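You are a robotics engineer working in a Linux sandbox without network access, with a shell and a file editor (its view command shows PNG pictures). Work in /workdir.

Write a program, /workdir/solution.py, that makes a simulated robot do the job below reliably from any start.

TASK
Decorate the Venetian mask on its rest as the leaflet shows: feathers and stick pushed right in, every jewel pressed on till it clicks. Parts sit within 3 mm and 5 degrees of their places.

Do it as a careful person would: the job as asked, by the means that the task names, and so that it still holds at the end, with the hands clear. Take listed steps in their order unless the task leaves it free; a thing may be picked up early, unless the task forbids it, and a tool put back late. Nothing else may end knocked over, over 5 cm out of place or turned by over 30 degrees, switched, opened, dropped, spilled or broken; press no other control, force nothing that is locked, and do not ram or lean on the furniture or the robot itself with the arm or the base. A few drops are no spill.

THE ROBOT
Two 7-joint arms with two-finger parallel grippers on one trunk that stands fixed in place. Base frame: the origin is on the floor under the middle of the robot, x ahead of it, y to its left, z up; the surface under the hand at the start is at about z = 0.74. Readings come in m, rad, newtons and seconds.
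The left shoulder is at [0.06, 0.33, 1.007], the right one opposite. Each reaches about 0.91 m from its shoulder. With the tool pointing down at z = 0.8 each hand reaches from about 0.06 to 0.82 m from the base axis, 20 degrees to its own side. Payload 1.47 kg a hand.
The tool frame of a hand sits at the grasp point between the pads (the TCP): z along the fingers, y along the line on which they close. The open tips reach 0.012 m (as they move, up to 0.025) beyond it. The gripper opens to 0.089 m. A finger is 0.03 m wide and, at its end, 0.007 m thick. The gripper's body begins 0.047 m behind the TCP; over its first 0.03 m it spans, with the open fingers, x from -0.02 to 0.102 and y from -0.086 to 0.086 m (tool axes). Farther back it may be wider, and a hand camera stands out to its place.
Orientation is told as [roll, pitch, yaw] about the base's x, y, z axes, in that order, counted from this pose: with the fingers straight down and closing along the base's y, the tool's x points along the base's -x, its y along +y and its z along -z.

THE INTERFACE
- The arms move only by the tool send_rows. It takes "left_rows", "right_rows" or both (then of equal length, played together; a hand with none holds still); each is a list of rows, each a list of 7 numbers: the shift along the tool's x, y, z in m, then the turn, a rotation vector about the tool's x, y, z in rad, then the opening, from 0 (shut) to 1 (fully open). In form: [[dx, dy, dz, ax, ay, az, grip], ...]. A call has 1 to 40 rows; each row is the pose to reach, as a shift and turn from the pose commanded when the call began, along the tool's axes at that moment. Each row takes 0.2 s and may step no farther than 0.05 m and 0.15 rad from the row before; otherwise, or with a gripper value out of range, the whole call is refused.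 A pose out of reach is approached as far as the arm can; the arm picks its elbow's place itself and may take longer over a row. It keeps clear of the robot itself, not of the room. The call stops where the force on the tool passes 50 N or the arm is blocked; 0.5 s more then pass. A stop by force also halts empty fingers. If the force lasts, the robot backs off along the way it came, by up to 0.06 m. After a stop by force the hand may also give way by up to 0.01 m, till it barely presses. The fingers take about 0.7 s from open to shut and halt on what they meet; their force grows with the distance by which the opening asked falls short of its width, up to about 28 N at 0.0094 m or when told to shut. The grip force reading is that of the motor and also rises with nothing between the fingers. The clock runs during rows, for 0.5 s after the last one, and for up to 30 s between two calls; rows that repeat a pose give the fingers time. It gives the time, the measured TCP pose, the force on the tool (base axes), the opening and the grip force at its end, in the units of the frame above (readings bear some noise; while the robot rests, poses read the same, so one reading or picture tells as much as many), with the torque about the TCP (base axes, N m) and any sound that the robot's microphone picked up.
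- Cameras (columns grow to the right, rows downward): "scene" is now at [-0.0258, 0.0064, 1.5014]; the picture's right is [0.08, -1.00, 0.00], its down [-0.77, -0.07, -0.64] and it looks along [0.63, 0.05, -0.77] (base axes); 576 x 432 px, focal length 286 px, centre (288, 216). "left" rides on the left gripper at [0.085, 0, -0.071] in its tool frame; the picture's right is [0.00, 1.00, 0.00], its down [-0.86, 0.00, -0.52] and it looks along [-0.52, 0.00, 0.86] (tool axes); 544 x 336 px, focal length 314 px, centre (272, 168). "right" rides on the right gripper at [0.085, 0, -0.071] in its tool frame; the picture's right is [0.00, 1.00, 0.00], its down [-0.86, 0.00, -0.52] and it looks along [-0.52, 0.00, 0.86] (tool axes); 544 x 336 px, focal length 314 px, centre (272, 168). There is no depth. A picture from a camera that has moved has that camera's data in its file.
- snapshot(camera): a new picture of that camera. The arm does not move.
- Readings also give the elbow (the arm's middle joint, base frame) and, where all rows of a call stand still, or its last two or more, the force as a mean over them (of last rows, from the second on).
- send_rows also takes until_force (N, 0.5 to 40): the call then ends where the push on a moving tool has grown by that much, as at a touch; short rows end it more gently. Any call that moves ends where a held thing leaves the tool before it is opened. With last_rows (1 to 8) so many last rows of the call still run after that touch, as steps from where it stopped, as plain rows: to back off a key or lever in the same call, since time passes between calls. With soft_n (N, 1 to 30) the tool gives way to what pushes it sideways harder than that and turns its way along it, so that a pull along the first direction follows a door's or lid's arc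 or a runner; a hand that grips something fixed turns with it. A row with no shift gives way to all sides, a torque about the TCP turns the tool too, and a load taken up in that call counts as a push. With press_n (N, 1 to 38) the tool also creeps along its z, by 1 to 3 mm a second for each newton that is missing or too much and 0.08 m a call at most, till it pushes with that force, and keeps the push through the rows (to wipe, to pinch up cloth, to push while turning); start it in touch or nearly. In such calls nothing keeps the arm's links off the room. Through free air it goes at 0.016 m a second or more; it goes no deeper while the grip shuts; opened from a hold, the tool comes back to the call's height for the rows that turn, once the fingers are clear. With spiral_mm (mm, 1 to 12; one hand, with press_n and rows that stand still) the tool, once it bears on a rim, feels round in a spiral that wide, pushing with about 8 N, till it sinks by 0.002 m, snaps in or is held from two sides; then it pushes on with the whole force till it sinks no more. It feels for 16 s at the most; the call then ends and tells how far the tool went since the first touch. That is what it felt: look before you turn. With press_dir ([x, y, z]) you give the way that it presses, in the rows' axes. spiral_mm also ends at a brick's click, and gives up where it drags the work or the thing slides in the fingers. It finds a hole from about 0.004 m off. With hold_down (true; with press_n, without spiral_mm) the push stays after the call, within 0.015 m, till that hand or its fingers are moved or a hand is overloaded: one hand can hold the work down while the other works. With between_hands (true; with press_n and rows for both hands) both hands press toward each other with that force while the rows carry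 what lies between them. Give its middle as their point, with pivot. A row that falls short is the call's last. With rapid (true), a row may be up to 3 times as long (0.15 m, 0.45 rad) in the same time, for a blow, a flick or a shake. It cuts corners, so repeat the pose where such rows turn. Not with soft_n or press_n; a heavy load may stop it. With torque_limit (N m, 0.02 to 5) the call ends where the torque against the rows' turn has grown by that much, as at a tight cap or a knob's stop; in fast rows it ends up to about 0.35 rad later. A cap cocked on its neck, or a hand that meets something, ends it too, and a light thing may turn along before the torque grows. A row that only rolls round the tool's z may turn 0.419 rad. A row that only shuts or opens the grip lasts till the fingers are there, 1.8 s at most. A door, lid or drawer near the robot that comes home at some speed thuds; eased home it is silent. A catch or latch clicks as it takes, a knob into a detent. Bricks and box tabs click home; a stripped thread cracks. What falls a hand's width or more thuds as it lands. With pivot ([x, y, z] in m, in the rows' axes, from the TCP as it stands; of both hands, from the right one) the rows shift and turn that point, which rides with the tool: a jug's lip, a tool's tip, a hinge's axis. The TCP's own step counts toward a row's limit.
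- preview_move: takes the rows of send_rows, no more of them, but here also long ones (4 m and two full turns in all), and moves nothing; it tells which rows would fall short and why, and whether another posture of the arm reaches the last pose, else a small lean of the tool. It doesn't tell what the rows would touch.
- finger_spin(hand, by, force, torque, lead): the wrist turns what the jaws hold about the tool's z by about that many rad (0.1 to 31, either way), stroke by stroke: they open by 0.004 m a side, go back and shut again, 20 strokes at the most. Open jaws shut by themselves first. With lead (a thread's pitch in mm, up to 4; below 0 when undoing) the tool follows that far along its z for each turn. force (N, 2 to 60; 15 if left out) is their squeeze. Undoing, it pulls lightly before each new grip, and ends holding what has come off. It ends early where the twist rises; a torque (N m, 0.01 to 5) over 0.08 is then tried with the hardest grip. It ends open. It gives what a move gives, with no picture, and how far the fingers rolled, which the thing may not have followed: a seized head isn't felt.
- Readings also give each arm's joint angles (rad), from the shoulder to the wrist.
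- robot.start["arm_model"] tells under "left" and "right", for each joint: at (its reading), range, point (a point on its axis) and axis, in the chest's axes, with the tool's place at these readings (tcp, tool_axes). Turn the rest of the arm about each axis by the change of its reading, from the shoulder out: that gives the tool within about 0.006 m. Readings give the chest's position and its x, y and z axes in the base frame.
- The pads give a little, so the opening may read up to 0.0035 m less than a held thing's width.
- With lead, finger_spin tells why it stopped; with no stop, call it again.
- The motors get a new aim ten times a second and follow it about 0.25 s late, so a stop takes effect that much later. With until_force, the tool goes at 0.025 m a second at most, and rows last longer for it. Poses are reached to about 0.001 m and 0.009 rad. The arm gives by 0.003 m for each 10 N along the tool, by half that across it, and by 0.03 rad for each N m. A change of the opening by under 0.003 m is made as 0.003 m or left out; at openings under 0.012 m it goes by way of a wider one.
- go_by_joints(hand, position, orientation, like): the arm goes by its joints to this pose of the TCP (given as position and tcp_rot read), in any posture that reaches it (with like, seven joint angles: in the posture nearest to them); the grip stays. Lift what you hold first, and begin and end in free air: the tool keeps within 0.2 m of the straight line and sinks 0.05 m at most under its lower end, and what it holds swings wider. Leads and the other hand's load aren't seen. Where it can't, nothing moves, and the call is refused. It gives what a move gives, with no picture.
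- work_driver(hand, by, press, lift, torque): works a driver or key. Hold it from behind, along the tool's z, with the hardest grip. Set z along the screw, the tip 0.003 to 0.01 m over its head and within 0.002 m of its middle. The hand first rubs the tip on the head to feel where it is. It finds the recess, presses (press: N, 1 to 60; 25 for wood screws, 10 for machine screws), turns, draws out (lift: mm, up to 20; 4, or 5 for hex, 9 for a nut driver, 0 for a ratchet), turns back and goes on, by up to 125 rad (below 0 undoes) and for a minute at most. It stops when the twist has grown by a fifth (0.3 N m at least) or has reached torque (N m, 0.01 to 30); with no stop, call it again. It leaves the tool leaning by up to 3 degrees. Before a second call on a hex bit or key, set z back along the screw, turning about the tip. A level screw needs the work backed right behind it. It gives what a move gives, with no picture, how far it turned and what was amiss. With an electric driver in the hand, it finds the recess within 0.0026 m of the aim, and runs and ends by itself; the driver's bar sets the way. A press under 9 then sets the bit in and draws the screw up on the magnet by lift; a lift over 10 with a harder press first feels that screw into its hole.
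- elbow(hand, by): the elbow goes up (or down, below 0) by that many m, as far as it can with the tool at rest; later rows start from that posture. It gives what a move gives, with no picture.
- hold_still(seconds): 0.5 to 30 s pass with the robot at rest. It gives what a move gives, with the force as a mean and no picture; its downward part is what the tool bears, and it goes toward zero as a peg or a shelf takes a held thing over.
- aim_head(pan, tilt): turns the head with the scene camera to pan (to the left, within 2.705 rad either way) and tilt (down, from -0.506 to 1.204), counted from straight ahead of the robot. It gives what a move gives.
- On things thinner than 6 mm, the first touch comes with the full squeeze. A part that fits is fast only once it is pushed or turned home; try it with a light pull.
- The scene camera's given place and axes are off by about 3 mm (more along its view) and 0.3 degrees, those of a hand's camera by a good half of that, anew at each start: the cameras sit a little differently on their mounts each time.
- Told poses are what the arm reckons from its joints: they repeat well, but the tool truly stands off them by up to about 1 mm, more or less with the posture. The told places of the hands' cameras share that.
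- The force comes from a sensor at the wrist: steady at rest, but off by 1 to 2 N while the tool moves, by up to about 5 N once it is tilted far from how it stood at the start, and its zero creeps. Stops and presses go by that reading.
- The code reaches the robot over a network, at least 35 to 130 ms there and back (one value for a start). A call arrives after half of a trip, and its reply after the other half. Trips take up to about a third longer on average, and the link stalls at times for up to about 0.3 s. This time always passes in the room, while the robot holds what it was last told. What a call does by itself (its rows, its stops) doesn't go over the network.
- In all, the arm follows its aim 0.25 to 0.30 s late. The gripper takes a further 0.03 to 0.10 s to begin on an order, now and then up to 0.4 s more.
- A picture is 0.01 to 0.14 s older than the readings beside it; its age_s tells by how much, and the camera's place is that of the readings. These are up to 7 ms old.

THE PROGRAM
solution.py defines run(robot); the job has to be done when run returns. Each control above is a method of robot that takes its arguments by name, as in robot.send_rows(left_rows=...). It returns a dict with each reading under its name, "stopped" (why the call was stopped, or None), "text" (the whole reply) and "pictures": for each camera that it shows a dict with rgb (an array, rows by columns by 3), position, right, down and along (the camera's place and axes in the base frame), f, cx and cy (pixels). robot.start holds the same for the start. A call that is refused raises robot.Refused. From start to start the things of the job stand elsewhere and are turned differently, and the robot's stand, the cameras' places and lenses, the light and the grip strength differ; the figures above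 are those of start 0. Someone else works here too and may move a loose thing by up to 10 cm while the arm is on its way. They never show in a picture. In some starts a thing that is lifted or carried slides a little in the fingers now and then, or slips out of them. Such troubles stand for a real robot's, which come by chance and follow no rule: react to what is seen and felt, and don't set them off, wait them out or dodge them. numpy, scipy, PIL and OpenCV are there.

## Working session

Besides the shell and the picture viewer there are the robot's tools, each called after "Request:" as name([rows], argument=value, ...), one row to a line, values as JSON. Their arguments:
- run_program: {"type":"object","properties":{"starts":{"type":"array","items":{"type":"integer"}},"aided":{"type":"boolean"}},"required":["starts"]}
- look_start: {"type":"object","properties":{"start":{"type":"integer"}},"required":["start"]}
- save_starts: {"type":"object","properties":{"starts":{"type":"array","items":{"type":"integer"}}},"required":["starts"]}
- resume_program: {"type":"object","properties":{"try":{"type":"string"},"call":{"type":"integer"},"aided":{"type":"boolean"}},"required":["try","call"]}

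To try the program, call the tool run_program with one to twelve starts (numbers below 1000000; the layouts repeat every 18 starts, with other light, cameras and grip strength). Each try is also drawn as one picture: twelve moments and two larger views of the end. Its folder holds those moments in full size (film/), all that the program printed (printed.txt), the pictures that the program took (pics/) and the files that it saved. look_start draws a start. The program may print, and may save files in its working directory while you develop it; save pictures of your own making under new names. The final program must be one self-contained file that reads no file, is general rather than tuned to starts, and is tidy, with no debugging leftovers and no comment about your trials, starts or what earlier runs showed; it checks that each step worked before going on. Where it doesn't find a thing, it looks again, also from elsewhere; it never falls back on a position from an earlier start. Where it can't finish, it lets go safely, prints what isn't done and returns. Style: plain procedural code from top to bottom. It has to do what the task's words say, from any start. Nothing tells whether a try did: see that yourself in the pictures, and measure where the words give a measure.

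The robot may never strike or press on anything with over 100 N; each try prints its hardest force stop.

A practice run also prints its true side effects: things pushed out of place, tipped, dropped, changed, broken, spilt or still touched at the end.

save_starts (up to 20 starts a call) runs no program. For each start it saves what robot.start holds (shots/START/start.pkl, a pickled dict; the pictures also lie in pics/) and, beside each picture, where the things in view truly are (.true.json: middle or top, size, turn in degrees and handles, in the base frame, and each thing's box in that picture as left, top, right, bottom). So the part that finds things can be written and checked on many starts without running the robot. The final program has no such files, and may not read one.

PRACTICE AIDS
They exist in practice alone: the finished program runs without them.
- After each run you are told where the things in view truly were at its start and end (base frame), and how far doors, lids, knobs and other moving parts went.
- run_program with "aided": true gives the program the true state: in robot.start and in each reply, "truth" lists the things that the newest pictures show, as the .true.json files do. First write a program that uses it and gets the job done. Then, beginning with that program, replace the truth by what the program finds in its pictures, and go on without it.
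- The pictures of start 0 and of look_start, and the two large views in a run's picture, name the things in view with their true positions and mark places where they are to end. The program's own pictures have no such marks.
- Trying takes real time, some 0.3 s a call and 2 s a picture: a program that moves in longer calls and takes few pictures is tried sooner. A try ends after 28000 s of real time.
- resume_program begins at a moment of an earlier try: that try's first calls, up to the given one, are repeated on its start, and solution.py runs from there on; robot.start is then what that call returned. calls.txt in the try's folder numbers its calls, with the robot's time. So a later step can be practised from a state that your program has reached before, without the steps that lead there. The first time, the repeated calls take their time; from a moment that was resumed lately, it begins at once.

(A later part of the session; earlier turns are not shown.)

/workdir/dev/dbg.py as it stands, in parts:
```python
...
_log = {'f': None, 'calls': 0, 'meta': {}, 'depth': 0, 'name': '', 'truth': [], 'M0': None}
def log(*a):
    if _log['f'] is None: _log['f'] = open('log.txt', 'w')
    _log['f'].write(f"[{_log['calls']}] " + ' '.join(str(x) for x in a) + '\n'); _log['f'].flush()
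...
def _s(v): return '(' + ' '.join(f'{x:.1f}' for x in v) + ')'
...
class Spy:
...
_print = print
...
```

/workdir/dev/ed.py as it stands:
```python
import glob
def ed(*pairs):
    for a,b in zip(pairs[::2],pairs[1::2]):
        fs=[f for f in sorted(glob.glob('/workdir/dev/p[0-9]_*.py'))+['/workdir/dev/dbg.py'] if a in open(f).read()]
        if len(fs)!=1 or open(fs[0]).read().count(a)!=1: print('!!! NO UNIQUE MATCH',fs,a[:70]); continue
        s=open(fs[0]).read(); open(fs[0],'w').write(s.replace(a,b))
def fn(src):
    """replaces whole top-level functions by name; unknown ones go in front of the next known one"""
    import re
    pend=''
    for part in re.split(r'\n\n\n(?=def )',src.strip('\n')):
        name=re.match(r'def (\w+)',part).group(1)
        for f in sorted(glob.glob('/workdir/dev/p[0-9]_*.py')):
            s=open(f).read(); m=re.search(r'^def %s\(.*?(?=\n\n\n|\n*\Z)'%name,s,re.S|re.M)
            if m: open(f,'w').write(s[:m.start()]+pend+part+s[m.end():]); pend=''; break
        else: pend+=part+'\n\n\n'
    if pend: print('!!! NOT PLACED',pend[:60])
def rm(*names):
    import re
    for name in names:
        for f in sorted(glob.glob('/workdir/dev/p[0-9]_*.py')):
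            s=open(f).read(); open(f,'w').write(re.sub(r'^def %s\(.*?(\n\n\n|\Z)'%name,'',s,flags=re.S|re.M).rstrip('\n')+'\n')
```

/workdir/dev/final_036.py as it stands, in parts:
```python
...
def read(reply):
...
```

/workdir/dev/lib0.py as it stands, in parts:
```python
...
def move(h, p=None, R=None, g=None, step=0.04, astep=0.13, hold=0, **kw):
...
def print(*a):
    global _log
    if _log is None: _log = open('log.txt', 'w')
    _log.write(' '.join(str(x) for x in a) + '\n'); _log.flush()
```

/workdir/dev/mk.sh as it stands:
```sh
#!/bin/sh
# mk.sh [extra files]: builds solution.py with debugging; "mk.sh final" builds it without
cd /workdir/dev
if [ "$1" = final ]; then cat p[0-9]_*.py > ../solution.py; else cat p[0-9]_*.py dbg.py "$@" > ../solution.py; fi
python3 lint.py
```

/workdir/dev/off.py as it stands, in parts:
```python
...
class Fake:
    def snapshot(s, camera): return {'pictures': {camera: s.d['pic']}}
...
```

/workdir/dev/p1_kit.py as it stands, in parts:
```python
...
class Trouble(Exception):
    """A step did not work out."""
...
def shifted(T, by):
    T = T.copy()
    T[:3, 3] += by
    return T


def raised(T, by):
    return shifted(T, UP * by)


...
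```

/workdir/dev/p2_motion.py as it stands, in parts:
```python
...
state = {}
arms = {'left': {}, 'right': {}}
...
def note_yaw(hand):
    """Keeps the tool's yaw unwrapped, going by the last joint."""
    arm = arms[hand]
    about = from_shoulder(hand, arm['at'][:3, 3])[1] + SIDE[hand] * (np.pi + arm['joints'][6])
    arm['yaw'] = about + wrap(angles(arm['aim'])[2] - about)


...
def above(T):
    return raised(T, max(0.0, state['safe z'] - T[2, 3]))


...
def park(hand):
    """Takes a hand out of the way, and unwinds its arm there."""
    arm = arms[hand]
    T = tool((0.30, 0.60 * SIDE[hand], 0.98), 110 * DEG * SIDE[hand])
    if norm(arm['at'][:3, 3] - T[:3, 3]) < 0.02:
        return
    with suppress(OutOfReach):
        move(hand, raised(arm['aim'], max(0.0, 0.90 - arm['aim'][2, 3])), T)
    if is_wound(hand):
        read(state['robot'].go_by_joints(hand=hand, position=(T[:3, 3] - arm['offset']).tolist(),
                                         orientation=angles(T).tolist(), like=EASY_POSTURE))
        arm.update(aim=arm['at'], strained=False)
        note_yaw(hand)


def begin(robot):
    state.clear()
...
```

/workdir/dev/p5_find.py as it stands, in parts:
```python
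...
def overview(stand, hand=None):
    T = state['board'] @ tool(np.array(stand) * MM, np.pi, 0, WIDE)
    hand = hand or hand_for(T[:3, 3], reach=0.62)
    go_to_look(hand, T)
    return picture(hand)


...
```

View /workdir/runs/036_start227/film.png

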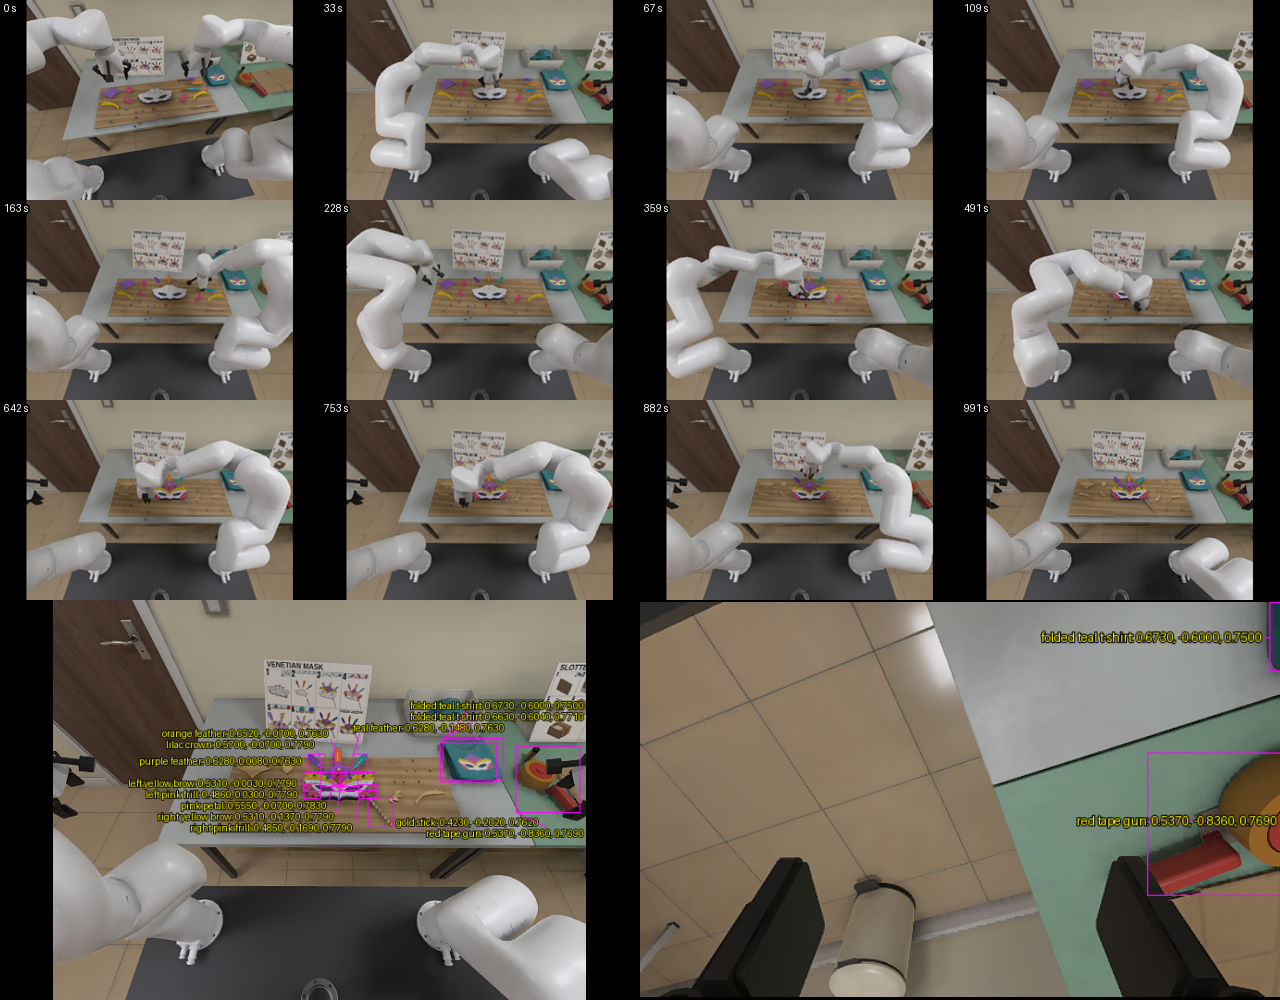

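```bash
cd /workdir; python3 - <<'E'
L=[l.split() for l in open('runs/036_start227/calls.txt') if l[0].isdigit()]
t0=0;o=[]
for l in L:
    t=float(l[1]); o.append(f"{l[0]}:{'P' if l[3]=='snapshot' else ('J' if l[3]=='go_by_joints' else '')}{'' if l[3]=='snapshot' else round(t-t0,1)}"); t0=t
print(' '.join(o[270:]))
E
grep -rh "force" runs/0[23]*/log.txt | grep -v "as was asked" | cut -c1-220 | sort | uniq | head -10
```

```text
271:3.0 272:0.8 273:1.2 274:1.8 275:2.4 276:1.0 277:P 278:1.4 279:2.5 280:4.7 281:1.2 282:1.6 283:2.1 284:P 285:1.8 286:P 287:1.9 288:2.2 289:P 290:1.6 291:2.9 292:0.8 293:1.2 294:1.8 295:1.6 296:1.0 297:P 298:1.4 299:2.2 300:5.3 301:1.0 302:1.6 303:2.5 304:P 305:1.8 306:P 307:2.1 308:2.6 309:P 310:1.5 311:2.9 312:0.9 313:1.2 314:2.4 315:3.4 316:1.2 317:P 318:1.5 319:2.4 320:5.3 321:1.2 322:1.6 323:4.5 324:P 325:1.8 326:P 327:1.9 328:2.2 329:P 330:1.6 331:2.8 332:0.8 333:1.2 334:1.9 335:3.9 336:1.2 337:P 338:1.5 339:2.2 340:5.2 341:1.6 342:1.6 343:5.9 344:3.2 345:P 346:1.8 347:P 348:5.5 349:P 350:1.7 351:P 352:1.9 353:P 354:1.9 355:2.2 356:P 357:1.5 358:3.0 359:0.8 360:1.1 361:1.9 362:3.0 363:1.2 364:P 365:1.5 366:2.8 367:3.9 368:1.2 369:1.6 370:3.7 371:P 372:1.7 373:P 374:2.1 375:2.2 376:P 377:1.6 378:2.8 379:0.8 380:1.2 381:1.8 382:2.9 383:1.3 384:P 385:1.4 386:2.2 387:4.1 388:1.2 389:1.6 390:1.0 391:1.2 392:2.3 393:4.9 394:1.2 395:3.3 396:P 397:1.8 398:P 399:1.9 400:2.2 401:P 402:1.6 403:2.9 404:0.8 405:1.2 406:1.8 407:2.6 408:1.2 409:P 410:1.4 411:2.4 412:4.6 413:1.2 414:1.6 415:3.5 416:P 417:1.8 418:P 419:2.0 420:2.8 421:P 422:1.5 423:3.0 424:0.8 425:1.2 426:2.6 427:3.0 428:1.2 429:P 430:1.5 431:2.7 432:4.8 433:1.2 434:1.6 435:3.7 436:P 437:1.9 438:P 439:2.2 440:2.1 441:P 442:1.7 443:2.8 444:0.8 445:1.2 446:1.8 447:3.8 448:1.2 449:P 450:1.5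 451:2.7 452:3.5 453:1.2 454:1.6 455:4.7 456:J4.5 457:3.9 458:P 459:1.8 460:P 461:1.8 462:3.0 463:P 464:1.5 465:3.0 466:0.8 467:1.2 468:1.8 469:3.8 470:1.2 471:P 472:1.5 473:2.6 474:4.1 475:1.2 476:1.7 477:3.6 478:P 479:1.1 480:2.4 481:2.6 482:1.9 483:1.9 484:1.2 485:2.2 486:1.4 487:P 488:5.1 489:6.6 490:P 491:2.4 492:2.4 493:2.6 494:1.8 495:1.4 496:1.2 497:2.2 498:1.4 499:P 500:2.6 501:2.4 502:2.8 503:1.2 504:1.7 505:1.2 506:2.2 507:1.4 508:P 509:5.7 510:5.4 511:P 512:1.0 513:2.4 514:2.6 515:1.8 516:1.6 517:1.2 518:2.2 519:1.4 520:P 521:1.7 522:2.4 523:2.6 524:1.9 525:1.7 526:1.2 527:2.2 528:1.6 529:P 530:4.9 531:P 532:1.2 533:2.4 534:2.7 535:1.2 536:1.2 537:1.2 538:3.0 539:1.6 540:P 541:1.7 542:2.4 543:2.8 544:1.9 545:2.0 546:1.2 547:2.2 548:1.6 549:P 550:4.5 551:J2.7
[102]     mv r  (67.0 4.5 58.8) F (0.0 0.7 -1.8) w 88.7 stopped in row 23 (left hand): the force on the tool passed its limit at 50 N (the readings are from after the stop); the commanded pose is  stops so far: 1, the ha
[126] CHAOS crown (83.1 248.9 58.3) forced
[128] CHAOS crown (91.5 313.7 58.8) forced
[158] CHAOS left brow (17.7 171.7 58.3) forced
[177] CHAOS right brow (-23.4 -372.6 58.1) forced
[199] CHAOS right brow (-23.7 -371.8 57.8) forced
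[202] CHAOS left frill (-21.2 201.2 57.7) forced
[234] CHAOS left frill (-21.3 200.6 57.9) forced
[255] CHAOS right frill (-57.2 -148.5 57.9) forced
[257] CHAOS left frill (-44.8 122.5 57.8) forced
```

```bash
cd /workdir; grep -r "passed its limit" runs/*/log.txt | cut -c1-260 | head; python3 - <<'E'
import glob
def load(d):
    L=[l.split() for l in open(d+'/calls.txt') if l[0].isdigit()]; t0=0;o=[]
    for l in L:
        t=float(l[1]); o.append((int(l[0]),l[3],round(t-t0,1))); t0=t
    return o
for d in ('runs/036_start227','runs/036_start219'):
    print(d,' '.join(f"{n}P" if k=='snapshot' else f"{'J' if k[0]=='g' else ''}{dt}" for n,k,dt in load(d)[:272]))
for d in sorted(glob.glob('runs/03[56]_*')):
    o=load(d); print(d[-3:],[(n,dt) for n,k,dt in o if k[0]=='g'],len(o),end='; ')
E
head -3 runs/036_start227/calls.txt
```

```text
runs/026_start2/log.txt:[102]     mv r  (67.0 4.5 58.8) F (0.0 0.7 -1.8) w 88.7 stopped in row 23 (left hand): the force on the tool passed its limit at 50 N (the readings are from after the stop); the commanded pose is  stops so far: 1, the hardest at 50 N
runs/036_start227 4.6 4.6 1.2 4P 6.3 6P 1.9 8P 3.8 10P 1.5 12P 3.8 14P 3.2 1.8 17P 1.8 1.6 2.8 5.8 5.7 23P 1.4 25P 3.8 27P 1.5 29P 3.8 31P 3.2 33P 1.8 1.6 3.0 1.5 6.4 39P 4.8 41P 3.3 43P 1.2 2.8 1.2 1.2 1.4 5.2 1.8 51P 1.7 5.2 1.2 2.0 1.6 57P 5.2 59P 3.4 61P 1.3 2.8 1.2 1.2 1.4 4.0 1.8 69P 1.7 5.0 1.7 1.2 2.0 1.6 76P 4.3 78P 3.6 80P 1.2 2.8 1.2 1.2 1.4 3.0 2.0 88P 1.6 5.2 1.2 2.0 1.6 94P 3.2 96P 3.4 98P 1.2 2.8 1.2 1.2 1.4 2.8 2.4 106P 1.4 5.9 1.2 2.2 1.6 112P 3.9 4.8 115P 4.7 117P 3.3 119P 1.3 2.6 1.8 1.2 1.4 2.9 1.6 127P 1.1 3.4 1.2 1.8 1.2 133P 5.8 J6.6 3.5 137P 3.3 139P 1.3 2.8 1.4 1.2 1.4 2.4 1.4 147P 1.0 3.7 1.2 1.8 1.5 153P 5.0 3.3 156P 3.3 158P 1.2 2.6 1.4 1.2 1.5 2.6 1.6 166P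 1.0 3.6 1.4 1.8 1.4 172P 4.2 4.2 175P 3.2 177P 1.2 2.8 1.8 1.2 1.4 1.6 1.4 185P 1.1 2.5 1.4 189P 1.1 2.7 1.3 193P 1.1 2.7 1.4 197P 1.0 2.4 1.5 201P 1.1 3.7 1.2 1.8 1.4 207P 4.6 3.9 210P 3.3 212P 1.2 2.6 1.2 1.2 1.4 1.6 1.6 220P 1.0 3.6 1.3 1.7 1.4 226P 4.1 4.5 229P 8.7 3.4 232P 1.3 2.6 1.9 1.2 1.4 2.0 1.6 240P 1.0 1.8 1.2 244P 1.1 3.0 1.2 1.6 1.3 250P 1.1 J3.7 5.0 254P 1.8 256P 2.0 2.2 259P 1.7 1.6 262P 1.8 264P 1.8 266P 3.1 2.1 269P 1.5 3.0 0.8
runs/036_start219 3.9 3.9 1.2 4P 5.4 6P 1.8 8P 3.8 10P 1.4 12P 3.7 14P 3.2 1.7 17P 1.8 1.6 2.9 5.5 5.0 23P 1.8 25P 3.8 27P 1.5 29P 3.7 31P 3.2 33P 1.8 1.5 2.6 1.5 6.4 39P 4.7 41P 3.3 43P 1.3 2.5 1.2 1.1 1.4 5.2 1.9 51P 1.4 5.1 1.4 1.2 2.0 1.5 58P 5.1 60P 3.3 62P 1.2 2.8 1.2 1.2 1.3 4.0 1.8 70P 1.6 5.0 1.8 1.1 2.0 1.6 77P 4.2 79P 3.3 81P 1.2 2.8 1.4 1.1 1.4 3.1 2.0 89P 1.4 5.1 1.8 1.2 2.0 1.5 96P 3.1 98P 3.4 100P 1.2 2.8 1.2 1.1 1.4 2.7 2.4 108P 1.7 5.6 1.2 2.2 1.6 114P 4.5 4.7 117P 4.6 119P 3.3 121P 1.2 2.8 1.8 1.2 1.4 2.8 1.5 129P 1.0 3.4 1.2 1.7 1.4 135P 5.8 J4.5 4.2 139P 3.2 141P 1.2 2.7 1.7 1.2 1.3 2.6 1.3 149P 1.0 3.9 1.2 1.8 1.7 155P 4.6 4.0 158P 3.2 160P 1.2 2.7 1.7 1.2 1.4 2.3 1.6 168P 1.0 3.7 1.2 1.8 1.3 174P 4.0 4.2 177P 3.3 179P 1.2 2.6 1.7 1.1 1.4 1.6 1.5 187P 1.0 3.6 1.1 1.8 1.4 193P 4.6 3.9 196P 3.2 198P 1.2 2.6 1.7 1.1 1.4 1.6 1.5 206P 1.0 3.5 1.4 1.8 1.5 212P 4.6 5.0 215P 3.2 217P 1.2 2.5 1.7 1.2 1.4 1.9 1.6 225P 1.0 2.7 1.2 1.6 1.3 231P 0.8 J3.8 4.8 235P 1.9 237P 5.5 3.2 240P 2.5 242P 1.9 2.2 245P 1.5 2.8 0.7 1.2 1.8 2.5 1.0 253P 1.4 2.3 4.8 1.2 1.5 1.0 0.9 2.4 5.5 0.9 1.5 265P 1.8 267P 3.4 269P 2.0 271P 2.0
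198 [(38, 5.4)] 556; 199 [(22, 4.6)] 578; 200 [(456, 4.9)] 569; 202 [(587, 3.0)] 673; 203 [(136, 4.6), (405, 1.8)] 586; 204 [(22, 5.7), (377, 4.4)] 614; 205 [] 620; 208 [(137, 5.7), (233, 2.0)] 531; 210 [(22, 4.7)] 537; 211 [] 597; 212 [(116, 4.9)] 570; 214 [(22, 5.4)] 559; 216 [(22, 5.6), (39, 4.6)] 503; 217 [(22, 5.4)] 505; 219 [(137, 4.5), (233, 3.8), (561, 3.0)] 561; 220 [(22, 4.8), (265, 4.6)] 606; 221 [] 572; 222 [] 541; 223 [(557, 5.1)] 682; 224 [] 528; 225 [(38, 4.5)] 662; 227 [(135, 6.6), (252, 3.7), (456, 4.5), (551, 2.7)] 551; 231 [(22, 5.5)] 564; 233 [(22, 5.7)] 588; 1 4.6 s send_rows
2 9.2 s send_rows
3 10.4 s aim_head
```

```bash
cd /workdir; cat > solution.py <<'E'
def run(robot):
    print(robot.start['stopped'])
    print('\n'.join(l[:200] for l in robot.start['text'].split('\n') if not l.startswith(('chest', 'head')))[:1500])
E
```

```text
(no output)
```

Request:
resume_program(try="036_start227", call=135, aided=true)

```text
start 227: the program ran to its end; ended at 265 s after 0 calls; force stops 0; side effects: none; picture: runs/037_start227/film.png
truly, at the start (base frame, m): lilac crown middle [0.613, 0.26, 0.761], turned -90.0 degrees; pink petal middle [0.616, 0.128, 0.761], turned -90.0 degrees; left yellow brow middle [0.494, 0.265, 0.761], turned -90.0 degrees; left pink frill middle [0.516, 0.135, 0.761], turned -90.0 degrees; right yellow brow middle [0.478, -0.405, 0.761], turned -90.0 degrees; right pink frill middle [0.476, -0.275, 0.761], turned -90.0 degrees; purple feather middle [0.656, -0.348, 0.765], turned -180.0 degrees; orange feather middle [0.602, -0.405, 0.765], turned -180.0 degrees; teal feather middle [0.548, -0.348, 0.765], turned -180.0 degrees; gold stick middle [0.383, -0.381, 0.765], turned -180.0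 degrees; red jewel middle [0.418, -0.042, 0.758], turned 56.0 degrees; white pearl stud middle [0.383, -0.069, 0.758], turned 19.0 degrees; green jewel middle [0.413, 0.037, 0.757], turned -90.0 degrees; blue jewel middle [0.413, 0.082, 0.757], turned -90.0 degrees; blue jewel middle [0.444, 0.148, 0.757], turned -33.0 degrees; teal jewel middle [0.419, 0.205, 0.757], turned 77.0 degrees
truly, at the end (base frame, m): lilac crown middle [0.569, -0.069, 0.779], turned -90.0 degrees; pink petal middle [0.616, 0.128, 0.761], turned -90.0 degrees; left yellow brow middle [0.494, 0.265, 0.761], turned -90.0 degrees; left pink frill middle [0.516, 0.135, 0.761], turned -90.0 degrees; right yellow brow middle [0.478, -0.405, 0.761], turned -90.0 degrees; right pink frill middle [0.476, -0.275, 0.761], turned -90.0 degrees; purple feather middle [0.628, 0.01, 0.763], turned -55.0 degrees; orange feather middle [0.652, -0.068, 0.763], turned -89.0 degrees; teal feather middle [0.629, -0.146, 0.763], turned -123.0 degrees; gold stick middle [0.424, -0.203, 0.762], turned 122.0 degrees; red jewel middle [0.418, -0.042, 0.758], turned 56.0 degrees; white pearl stud middle [0.383, -0.069, 0.758], turned 19.0 degrees; green jewel middle [0.413, 0.037, 0.757], turned -90.0 degrees; blue jewel middle [0.413, 0.082, 0.757], turned -90.0 degrees; blue jewel middle [0.444, 0.148, 0.757], turned -33.0 degrees; teal jewel middle [0.419, 0.205, 0.757], turned 77.0 degrees
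None
t: 265.3
left_position: [0.2998, 0.6002, 1.0049]
left_tcp_rot: [0.002, -0.005, 1.924]
left_contact_force: [0.2, 0.0, 0.0]
left_moment: [0.0, 0.03, 0.0]
left_opening: 0.0888
left_grasp_force: 0.0
left_joint angles: [0.475, -0.866, -0.967, 2.264, -0.686, 1.492, -1.433]
left_elbow: [-0.1022, 0.462, 1.2191]
right_position: [0.2994, -0.5998, 1.0042]
right_tcp_rot: [-0.002, -0.002, -1.92]
right_contact_force: [0.1, 0.1, 0.2]
right_moment: [-0.03, 0.02, 0.0]
right_opening: 0.0888
right_grasp_force: 0.2
right_joint angles: [-0.716, -0.393, -0.11, 2.316, -0.047, 1.216, -2.023]
right_elbow: [0.008, -0.2919, 1.2981]
```

```bash
cd /workdir; cat > solution.py <<'E'
def run(robot):
    print(robot.start['stopped'])
    print('\n'.join(l[:200] for l in robot.start['text'].split('\n') if not l.startswith(('chest', 'head', 'left_')))[:1200])
    r = robot.go_by_joints(hand='right', position=[0.47, -0.07, 0.93], orientation=[0, 0, -3.14])
    print(r['stopped'], [l for l in r['text'].split('\n') if 'stop' in l])
    r = robot.snapshot(camera='right')
    print([(t['name'][:5], [round(float(x), 4) for x in t['centre']], t['tilt']) for t in r['truth'] if 'jewel' in t['name'] or 'stud' in t['name'] or 'card mask' in t['name']])
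E
```

```text
(no output)
```

Request:
resume_program(try="036_start227", call=551, aided=true)

```text
start 227: the program ran to its end; ended at 987 s after 2 calls; force stops 0; side effects: none; picture: runs/038_start227/film.png
truly, at the start (base frame, m): lilac crown middle [0.613, 0.26, 0.761], turned -90.0 degrees; pink petal middle [0.616, 0.128, 0.761], turned -90.0 degrees; left yellow brow middle [0.494, 0.265, 0.761], turned -90.0 degrees; left pink frill middle [0.516, 0.135, 0.761], turned -90.0 degrees; right yellow brow middle [0.478, -0.405, 0.761], turned -90.0 degrees; right pink frill middle [0.476, -0.275, 0.761], turned -90.0 degrees; purple feather middle [0.656, -0.348, 0.765], turned -180.0 degrees; orange feather middle [0.602, -0.405, 0.765], turned -180.0 degrees; teal feather middle [0.548, -0.348, 0.765], turned -180.0 degrees; gold stick middle [0.383, -0.381, 0.765], turned -180.0 degrees; red jewel middle [0.418, -0.042, 0.758], turned 56.0 degrees; white pearl stud middle [0.383, -0.069, 0.758], turned 19.0 degrees; green jewel middle [0.413, 0.037, 0.757], turned -90.0 degrees; blue jewel middle [0.413, 0.082, 0.757], turned -90.0 degrees; blue jewel middle [0.444, 0.148, 0.757], turned -33.0 degrees; teal jewel middle [0.419, 0.205, 0.757], turned 77.0 degrees
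truly, at the end (base frame, m): lilac crown middle [0.648, -0.149, 0.774], turned -75.0 degrees; pink petal middle [0.615, 0.13, 0.761], turned -89.0 degrees; left yellow brow middle [0.593, -0.094, 0.778], turned -75.0 degrees; left pink frill middle [0.475, 0.041, 0.753], turned -86.0 degrees; right yellow brow middle [0.628, -0.225, 0.773], turned -76.0 degrees; right pink frill middle [0.48, -0.208, 0.753], turned -72.0 degrees; teal feather middle [0.726, -0.213, 0.75], turned -112.0 degrees; gold stick middle [0.538, -0.314, 0.759], turned 134.0 degrees; green jewel middle [0.413, 0.037, 0.757], turned -90.0 degrees; green jewel middle [0.325, 0.061, 0.746], turned 132.0 degrees; blue jewel middle [0.413, 0.081, 0.757], turned -90.0 degrees; blue jewel middle [0.537, -0.023, 0.779], turned -135.0 degrees; blue jewel middle [0.522, -0.128, 0.779], turned 4.0 degrees; teal jewel middle [0.475, -0.166, 0.757], turned -89.0 degrees; mask work board middle [0.508, -0.07, 0.758], turned -90.0 degrees; card mask middle [0.607, -0.16, 0.771], turned -75.0 degrees
None
t: 982.7
right_position: [0.2999, -0.6002, 1.0047]
right_tcp_rot: [0.002, -0.002, -1.92]
right_contact_force: [0.2, 0.3, 0.3]
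right_moment: [-0.05, 0.04, 0.0]
right_opening: 0.0884
right_grasp_force: 0.2
right_joint angles: [0.478, -0.873, -0.97, 2.264, -0.689, 1.492, -1.433]
right_elbow: [-0.103, -0.4629, 1.2181]
None []
[('green', [0.413, 0.037, 0.757], 0), ('green', [0.325, 0.061, 0.746], 0), ('blue ', [0.413, 0.081, 0.757], 0), ('blue ', [0.537, -0.023, 0.779], 0), ('blue ', [0.522, -0.128, 0.779], 0), ('teal ', [0.475, -0.166, 0.757], 180)]
```

```bash
cd /workdir; cp dev/final_036.py solution.py; python3 - <<'E'
import glob,os
def load(d):
    L=[l.split() for l in open(d+'/calls.txt') if l[0].isdigit()]; t0=0;o=[]
    for l in L:
        t=float(l[1]); o.append((int(l[0]),l[3],round(t-t0,1))); t0=t
    return o
tot=0
for d in sorted(glob.glob('runs/02[3-9]_*')+glob.glob('runs/03[0-6]_*')):
    if not os.path.exists(d+'/calls.txt'): continue
    o=load(d); lg=open(d+'/log.txt').read().split('\n') if os.path.exists(d+'/log.txt') else []
    for i,(n,k,dt) in enumerate(o):
        if k[0]=='g':
            tot+=1
            if o[i-1][2]<2.4:
                st=[l for l in lg if 'STEP' in l and int(l[1:l.index(']')])<=n][-1:]
                print(d[5:],'L',int(d.split('start')[1])%18,n,o[i-1][2],dt,[l[6:25] for l in st],[l[16:75] for l in lg if l.startswith(f'[{n}]') and 'JOINTS' in l])
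print(tot)
E
python3 - <<'E'
import pickle,numpy as np
d=pickle.load(open('/workdir/shots/0/start.pkl','rb')); m=d['arm_model']['left']
print(m.keys()); 
for j in m.get('joints',[]): print(j)
E
```

```text
025_start102 L 12 522 0.8 4.5 ['STEP upper middle t'] [' left (3.1 -1.4 -1.5 1.2 -1.4 1.6 1.8) (0.5 -0.9 -1.0 2.3 -']
027_start109 L 1 893 2.1 4.1 ['STEP lower middle t'] [' left (3.1 -1.3 -1.6 1.6 -1.3 1.6 1.5) (0.5 -0.9 -1.0 2.3 -']
027_start109 L 1 1034 0.8 4.7 ['STEP lower middle t'] ['S left (3.1 -1.3 -1.6 1.5 -1.3 1.5 2.1) (0.5 -0.9 -1.0 2.3 ']
027_start119 L 11 386 0.8 3.8 ['STEP upper middle t'] [' left (3.1 -1.3 -1.6 1.3 -1.3 1.6 1.2) (0.5 -0.9 -1.0 2.3 -']
027_start119 L 11 514 0.8 3.8 ['STEP left crown t 8'] [' left (3.1 -1.3 -1.6 1.3 -1.3 1.6 1.3) (0.5 -0.9 -1.0 2.3 -']
027_start119 L 11 554 0.8 4.0 ['STEP left crown t 8'] [' left (3.1 -1.3 -1.6 1.3 -1.3 1.6 1.3) (0.5 -0.9 -1.0 2.3 -']
027_start119 L 11 773 0.8 3.7 ['STEP left crown t 8'] [' left (3.1 -1.4 -1.6 1.4 -1.4 1.6 1.1) (0.5 -0.9 -1.0 2.3 -']
027_start119 L 11 813 0.8 3.7 ['STEP left crown t 8'] [' left (3.1 -1.3 -1.6 1.4 -1.3 1.6 1.1) (0.5 -0.9 -1.0 2.3 -']
027_start119 L 11 857 0.8 4.2 ['STEP left crown t 8'] [' left (3.1 -1.3 -1.6 1.3 -1.3 1.6 1.6) (0.5 -0.9 -1.0 2.3 -']
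027_start119 L 11 897 0.8 4.2 ['STEP left crown t 8'] [' left (3.1 -1.3 -1.6 1.3 -1.3 1.6 1.6) (0.5 -0.9 -1.0 2.3 -']
027_start119 L 11 1009 1.0 3.7 ['STEP right outer br'] ['S right (3.1 -1.1 -1.6 1.7 -1.1 1.5 0.9) (0.5 -0.9 -1.0 2.3']
029_start160 L 16 686 2.1 3.0 [] []
029_start160 L 16 1114 0.9 3.4 [] []
030_start166 L 4 622 2.3 4.5 ['STEP left cheek t 1'] [' left (3.0 1.1 -1.9 3.0 1.7 0.5 0.8) (0.5 -0.9 -1.0 2.3 -0.']
031_start163 L 1 472 1.9 5.3 ['STEP upper middle t'] [' left (1.2 -1.5 -0.4 3.0 -0.4 1.6 2.5) (0.5 -0.9 -1.0 2.3 -']
031_start175 L 13 342 1.8 5.0 ['STEP lower middle t'] [' left (3.0 1.0 -2.0 3.0 1.7 0.3 0.7) (0.5 -0.9 -1.0 2.3 -0.']
031_start176 L 14 468 1.3 4.7 ['STEP upper middle t'] [' left (3.0 0.8 -2.3 3.0 1.9 0.4 0.2) (0.5 -0.9 -1.0 2.3 -0.']
032_start178 L 16 938 0.8 4.8 ['STEP upper middle t'] [' left (3.1 -1.3 -1.5 1.5 -1.4 1.6 2.1) (0.5 -0.9 -1.0 2.3 -']
033_start172 L 10 152 1.0 3.5 [] []
034_start163 L 1 553 1.1 5.1 ['STEP right cheek t '] [' right (0.9 0.8 0.7 1.4 -0.5 1.2 1.7) (0.5 -0.9 -1.0 2.3 -0']
034_start163 L 1 580 1.7 5.0 ['STEP left cheek t 1'] [' right (1.0 0.7 0.5 1.4 -0.3 1.1 1.6) (0.5 -0.9 -1.0 2.3 -0']
034_start163 L 1 587 1.1 4.4 ['STEP left cheek t 1'] [' right (1.1 0.7 0.4 1.4 -0.2 1.1 1.5) (0.5 -0.9 -1.0 2.3 -0']
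034_start163 L 1 594 0.8 4.3 ['STEP left cheek t 1'] [' right (1.0 0.5 0.4 1.8 -0.3 0.9 0.9) (0.5 -0.9 -1.0 2.3 -0']
034_start163 L 1 601 0.9 3.6 ['STEP left cheek t 1'] [' right (1.0 0.5 0.5 1.8 -0.3 0.9 0.9) (0.5 -0.9 -1.0 2.3 -0']
036_start219 L 3 233 0.8 3.8 [] []
036_start227 L 11 252 1.1 3.7 [] []
265
dict_keys(['at', 'range', 'point', 'axis', 'slides', 'tcp', 'tool_axes'])
```

```bash
cd /workdir/dev; cat > c82.py <<'E'
import pickle,numpy as np
from scipy.spatial.transform import Rotation as R
np.set_printoptions(precision=2,suppress=True,linewidth=160)
d=pickle.load(open('/workdir/shots/0/start.pkl','rb')); m=d['arm_model']['left']; C=np.array([0,0,1.007])
print(np.array(m['range']).T)
def fk(q):
    Rm=np.eye(3); t=np.zeros(3); pts=[]
    for a,p,ax,v in zip(m['at'],np.array(m['point']),np.array(m['axis']),q):
        pts.append(Rm@p+t+C); r=R.from_rotvec(ax*(v-a)).as_matrix(); t=t+Rm@(p-r@p); Rm=Rm@r
    return Rm@np.array(m['tcp'])+t+C, Rm@np.array(m['tool_axes']).T, pts
def jac(q):
    p,A,_=fk(q); J=[]
    for e in np.eye(7)*1e-5:
        p2,A2,_=fk(q+e); J.append(np.r_[p2-p,R.from_matrix(A2@A.T).as_rotvec()]/1e-5)
    return np.array(J).T
q0=np.array([3.1,-1.33,-1.57,1.32,-1.33,1.57,1.2]); q1=np.array([.475,-.866,-.967,2.264,-.686,1.492,-1.433])
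p,A,pts=fk(q0); print('tcp',p,'z',A[:,2],'elbow',pts[3])
for s in np.linspace(0,1,11):
    p,A,pts=fk(q0+(q1-q0)*s); print(round(s,1),p,A[:,2],pts[3])
J=jac(q0); n=np.linalg.svd(J)[2][-1]; n*=np.sign(-n[0]); print('null',n,'elbow dir',(fk(q0+n*1e-3)[2][3]-fk(q0)[2][3])*1e3)
for v in ([0,0,1],[0,1,0],[-1,0,0]): print(v,np.linalg.pinv(J)@np.r_[v,0,0,0]*.1)
E
python3 c82.py; grep -ln "\.elbow(" *.py
```

```text
[[-3.05 -2.02 -3.05 -0.05 -3.05 -1.66 -3.05]
 [ 3.05  2.06  3.05  3.16  3.05  3.11  3.05]]
tcp [ 0.54 -0.1   0.87] z [ 0.01 -0.06 -1.  ] elbow [0.35 0.29 1.08]
0.0 [ 0.54 -0.1   0.87] [ 0.01 -0.06 -1.  ] [0.35 0.29 1.08]
0.1 [ 0.59 -0.01  0.91] [ 0.02 -0.11 -0.99] [0.34 0.36 1.09]
0.2 [0.62 0.09 0.95] [ 0.05 -0.15 -0.99] [0.32 0.43 1.11]
0.3 [0.63 0.2  0.98] [ 0.09 -0.16 -0.98] [0.28 0.49 1.12]
0.4 [0.61 0.29 1.  ] [ 0.13 -0.15 -0.98] [0.23 0.54 1.14]
0.5 [0.58 0.38 1.02] [ 0.15 -0.13 -0.98] [0.16 0.57 1.15]
0.6 [0.54 0.45 1.03] [ 0.16 -0.09 -0.98] [0.1  0.58 1.17]
0.7 [0.48 0.51 1.04] [ 0.15 -0.05 -0.99] [0.03 0.57 1.18]
0.8 [0.42 0.55 1.03] [ 0.12 -0.01 -0.99] [-0.02  0.55  1.2 ]
0.9 [0.36 0.58 1.02] [ 0.06  0.01 -1.  ] [-0.07  0.51  1.21]
1.0 [0.3 0.6 1. ] [-0.  0. -1.] [-0.1   0.46  1.22]
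null [-0.01  0.45 -0.55  0.03  0.57 -0.41 -0.08] elbow dir [-0.02  0.    0.1 ]
[0, 0, 1] [ 0.04  0.13  0.1  -0.12  0.1   0.15 -0.04]
[0, 1, 0] [-0.38  0.01  0.07  0.41  0.02 -0.03  0.04]
[-1, 0, 0] [-0.19  0.03  0.06  0.46  0.02 -0.04  0.28]
```

```bash
cd /workdir; wc -l runs/038_start227/calls.txt runs/037_start227/calls.txt; python3 - <<'E'
def load(d):
    L=[l.split() for l in open(d+'/calls.txt') if l[0].isdigit()]; t0=0;o={}
    for l in L:
        try: t=float(l[1])
        except: continue
        o[int(l[0])]=(l[3][:2],round(t-t0,1)); t0=t
    return o
a,b=load('runs/036_start227'),load('runs/038_start227')
print([(n,a[n],b[n][1]) for n in a if n in b and abs(a[n][1]-b[n][1])>.35][:60])
E
head -3 runs/038_start227/calls.txt; grep -h "mv . 39\|mv . 28" runs/025_*/log.txt runs/023_*/log.txt | awk '{print $4, ($0~/snap/)?"snap":"-", ($0~/ T/)?"T":"full"}' | sort | uniq -c
```

```text
  553 runs/038_start227/calls.txt
  135 runs/037_start227/calls.txt
  688 total
[(135, ('go', 6.6), 5.8), (154, ('se', 5.0), 5.5), (173, ('se', 4.2), 4.9), (174, ('se', 4.2), 5.0), (180, ('se', 1.8), 1.2), (203, ('se', 3.7), 2.4), (215, ('se', 1.2), 2.0), (222, ('se', 3.6), 2.4), (227, ('se', 4.1), 4.7), (235, ('se', 1.9), 1.5), (242, ('se', 1.8), 2.7), (246, ('se', 3.0), 2.0), (280, ('se', 4.7), 5.2), (281, ('se', 1.2), 1.7), (282, ('se', 1.6), 2.1), (291, ('se', 2.9), 1.2), (299, ('se', 2.2), 1.2), (300, ('se', 5.3), 4.6), (319, ('se', 2.4), 1.6), (339, ('se', 2.2), 2.8), (340, ('se', 5.2), 4.5), (343, ('se', 5.9), 5.3), (344, ('se', 3.2), 4.0), (361, ('se', 1.9), 1.0), (366, ('se', 2.8), 1.4), (367, ('se', 3.9), 3.4), (378, ('se', 2.8), 1.9), (386, ('se', 2.2), 2.8), (388, ('se', 1.2), 1.6), (390, ('se', 1.0), 1.5), (392, ('se', 2.3), 2.9), (403, ('se', 2.9), 1.9), (411, ('se', 2.4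), 3.0), (412, ('se', 4.6), 5.0), (423, ('se', 3.0), 2.4), (443, ('se', 2.8), 2.1), (452, ('se', 3.5), 4.7), (455, ('se', 4.7), 4.0), (462, ('se', 3.0), 2.2), (474, ('se', 4.1), 5.2), (479, ('se', 1.1), 1.6), (481, ('se', 2.6), 1.1), (482, ('se', 1.9), 1.2), (489, ('se', 6.6), 5.8), (493, ('se', 2.6), 1.4), (494, ('se', 1.8), 1.2), (495, ('se', 1.4), 2.7), (502, ('se', 2.8), 3.6), (510, ('se', 5.4), 4.6), (514, ('se', 2.6), 1.1), (515, ('se', 1.8), 1.2), (524, ('se', 1.9), 1.2), (525, ('se', 1.7), 2.9), (536, ('se', 1.2), 4.0), (538, ('se', 3.0), 2.2), (541, ('se', 1.7), 1.1), (544, ('se', 1.9), 1.2), (545, ('se', 2.0), 3.8), (550, ('se', 4.5), 3.6)]
1 4.6 s send_rows
2 9.2 s send_rows
3 10.4 s aim_head
    116 28 - T
      1 28 - full
    120 28 snap T
    117 39 snap T
```

```bash
cd /workdir/dev; mkdir -p bak12; cp p[0-9]_*.py bak12/; cat > e16.py <<'E'
from ed import *
ed('''    """Takes a hand out of the way, and unwinds its arm there."""
''','''    """Takes a hand out of the way, and unwinds its arm there. It rises on a slant, since an arm
    that reaches far across may not be able to lift straight up."""
''',
'''    with suppress(OutOfReach):
        move(hand, raised(arm['aim'], max(0.0, 0.90 - arm['aim'][2, 3])), T)
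''','''    now = above(arm['aim'])
    aside = shifted(now, 0.15 * (T - now)[:3, 3])
    with suppress(OutOfReach):
        move(hand, now, raised(aside, max(0.0, 0.90 - aside[2, 3])), T)
''',
'''        arm.update(aim=arm['at'], strained=False)
        note_yaw(hand)
''','''        arm.update(aim=arm['at'], strained=False)
        note_yaw(hand)
        if state['reply']['stopped']:
            raise Trouble(state['reply']['stopped'])
''')
E
python3 e16.py; cat > x8.py <<'E'

# reports where force stops and joint moves happen
_getattr = Spy.__getattr__
def _ga(s, n):
    g = _getattr(s, n)
    def h(**k):
        if n == 'go_by_joints': log('    JFROM', _s(arms[k['hand']]['at'][:3, 3] * 1e3))
        r = g(**k)
        if 'stops so far' in r.get('text', '') and not _log.get('stop seen'):
            _log['stop seen'] = True
            log('FORCE STOP', n, k.get('until_force'), [f.name for f in _tb.extract_stack()[-7:-1]], r['text'])
            _print('FORCE STOP at call', _log['calls'], n, k.get('until_force'))
        return r
    return h
Spy.__getattr__ = _ga
_run2 = _run
def _run(robot):
    _run2(robot)
    overview((0, 0, 150)); overview((-40, 60, 110)); overview((-40, -60, 110))
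E
./mk.sh x8.py
```

```text
1833 lines
```

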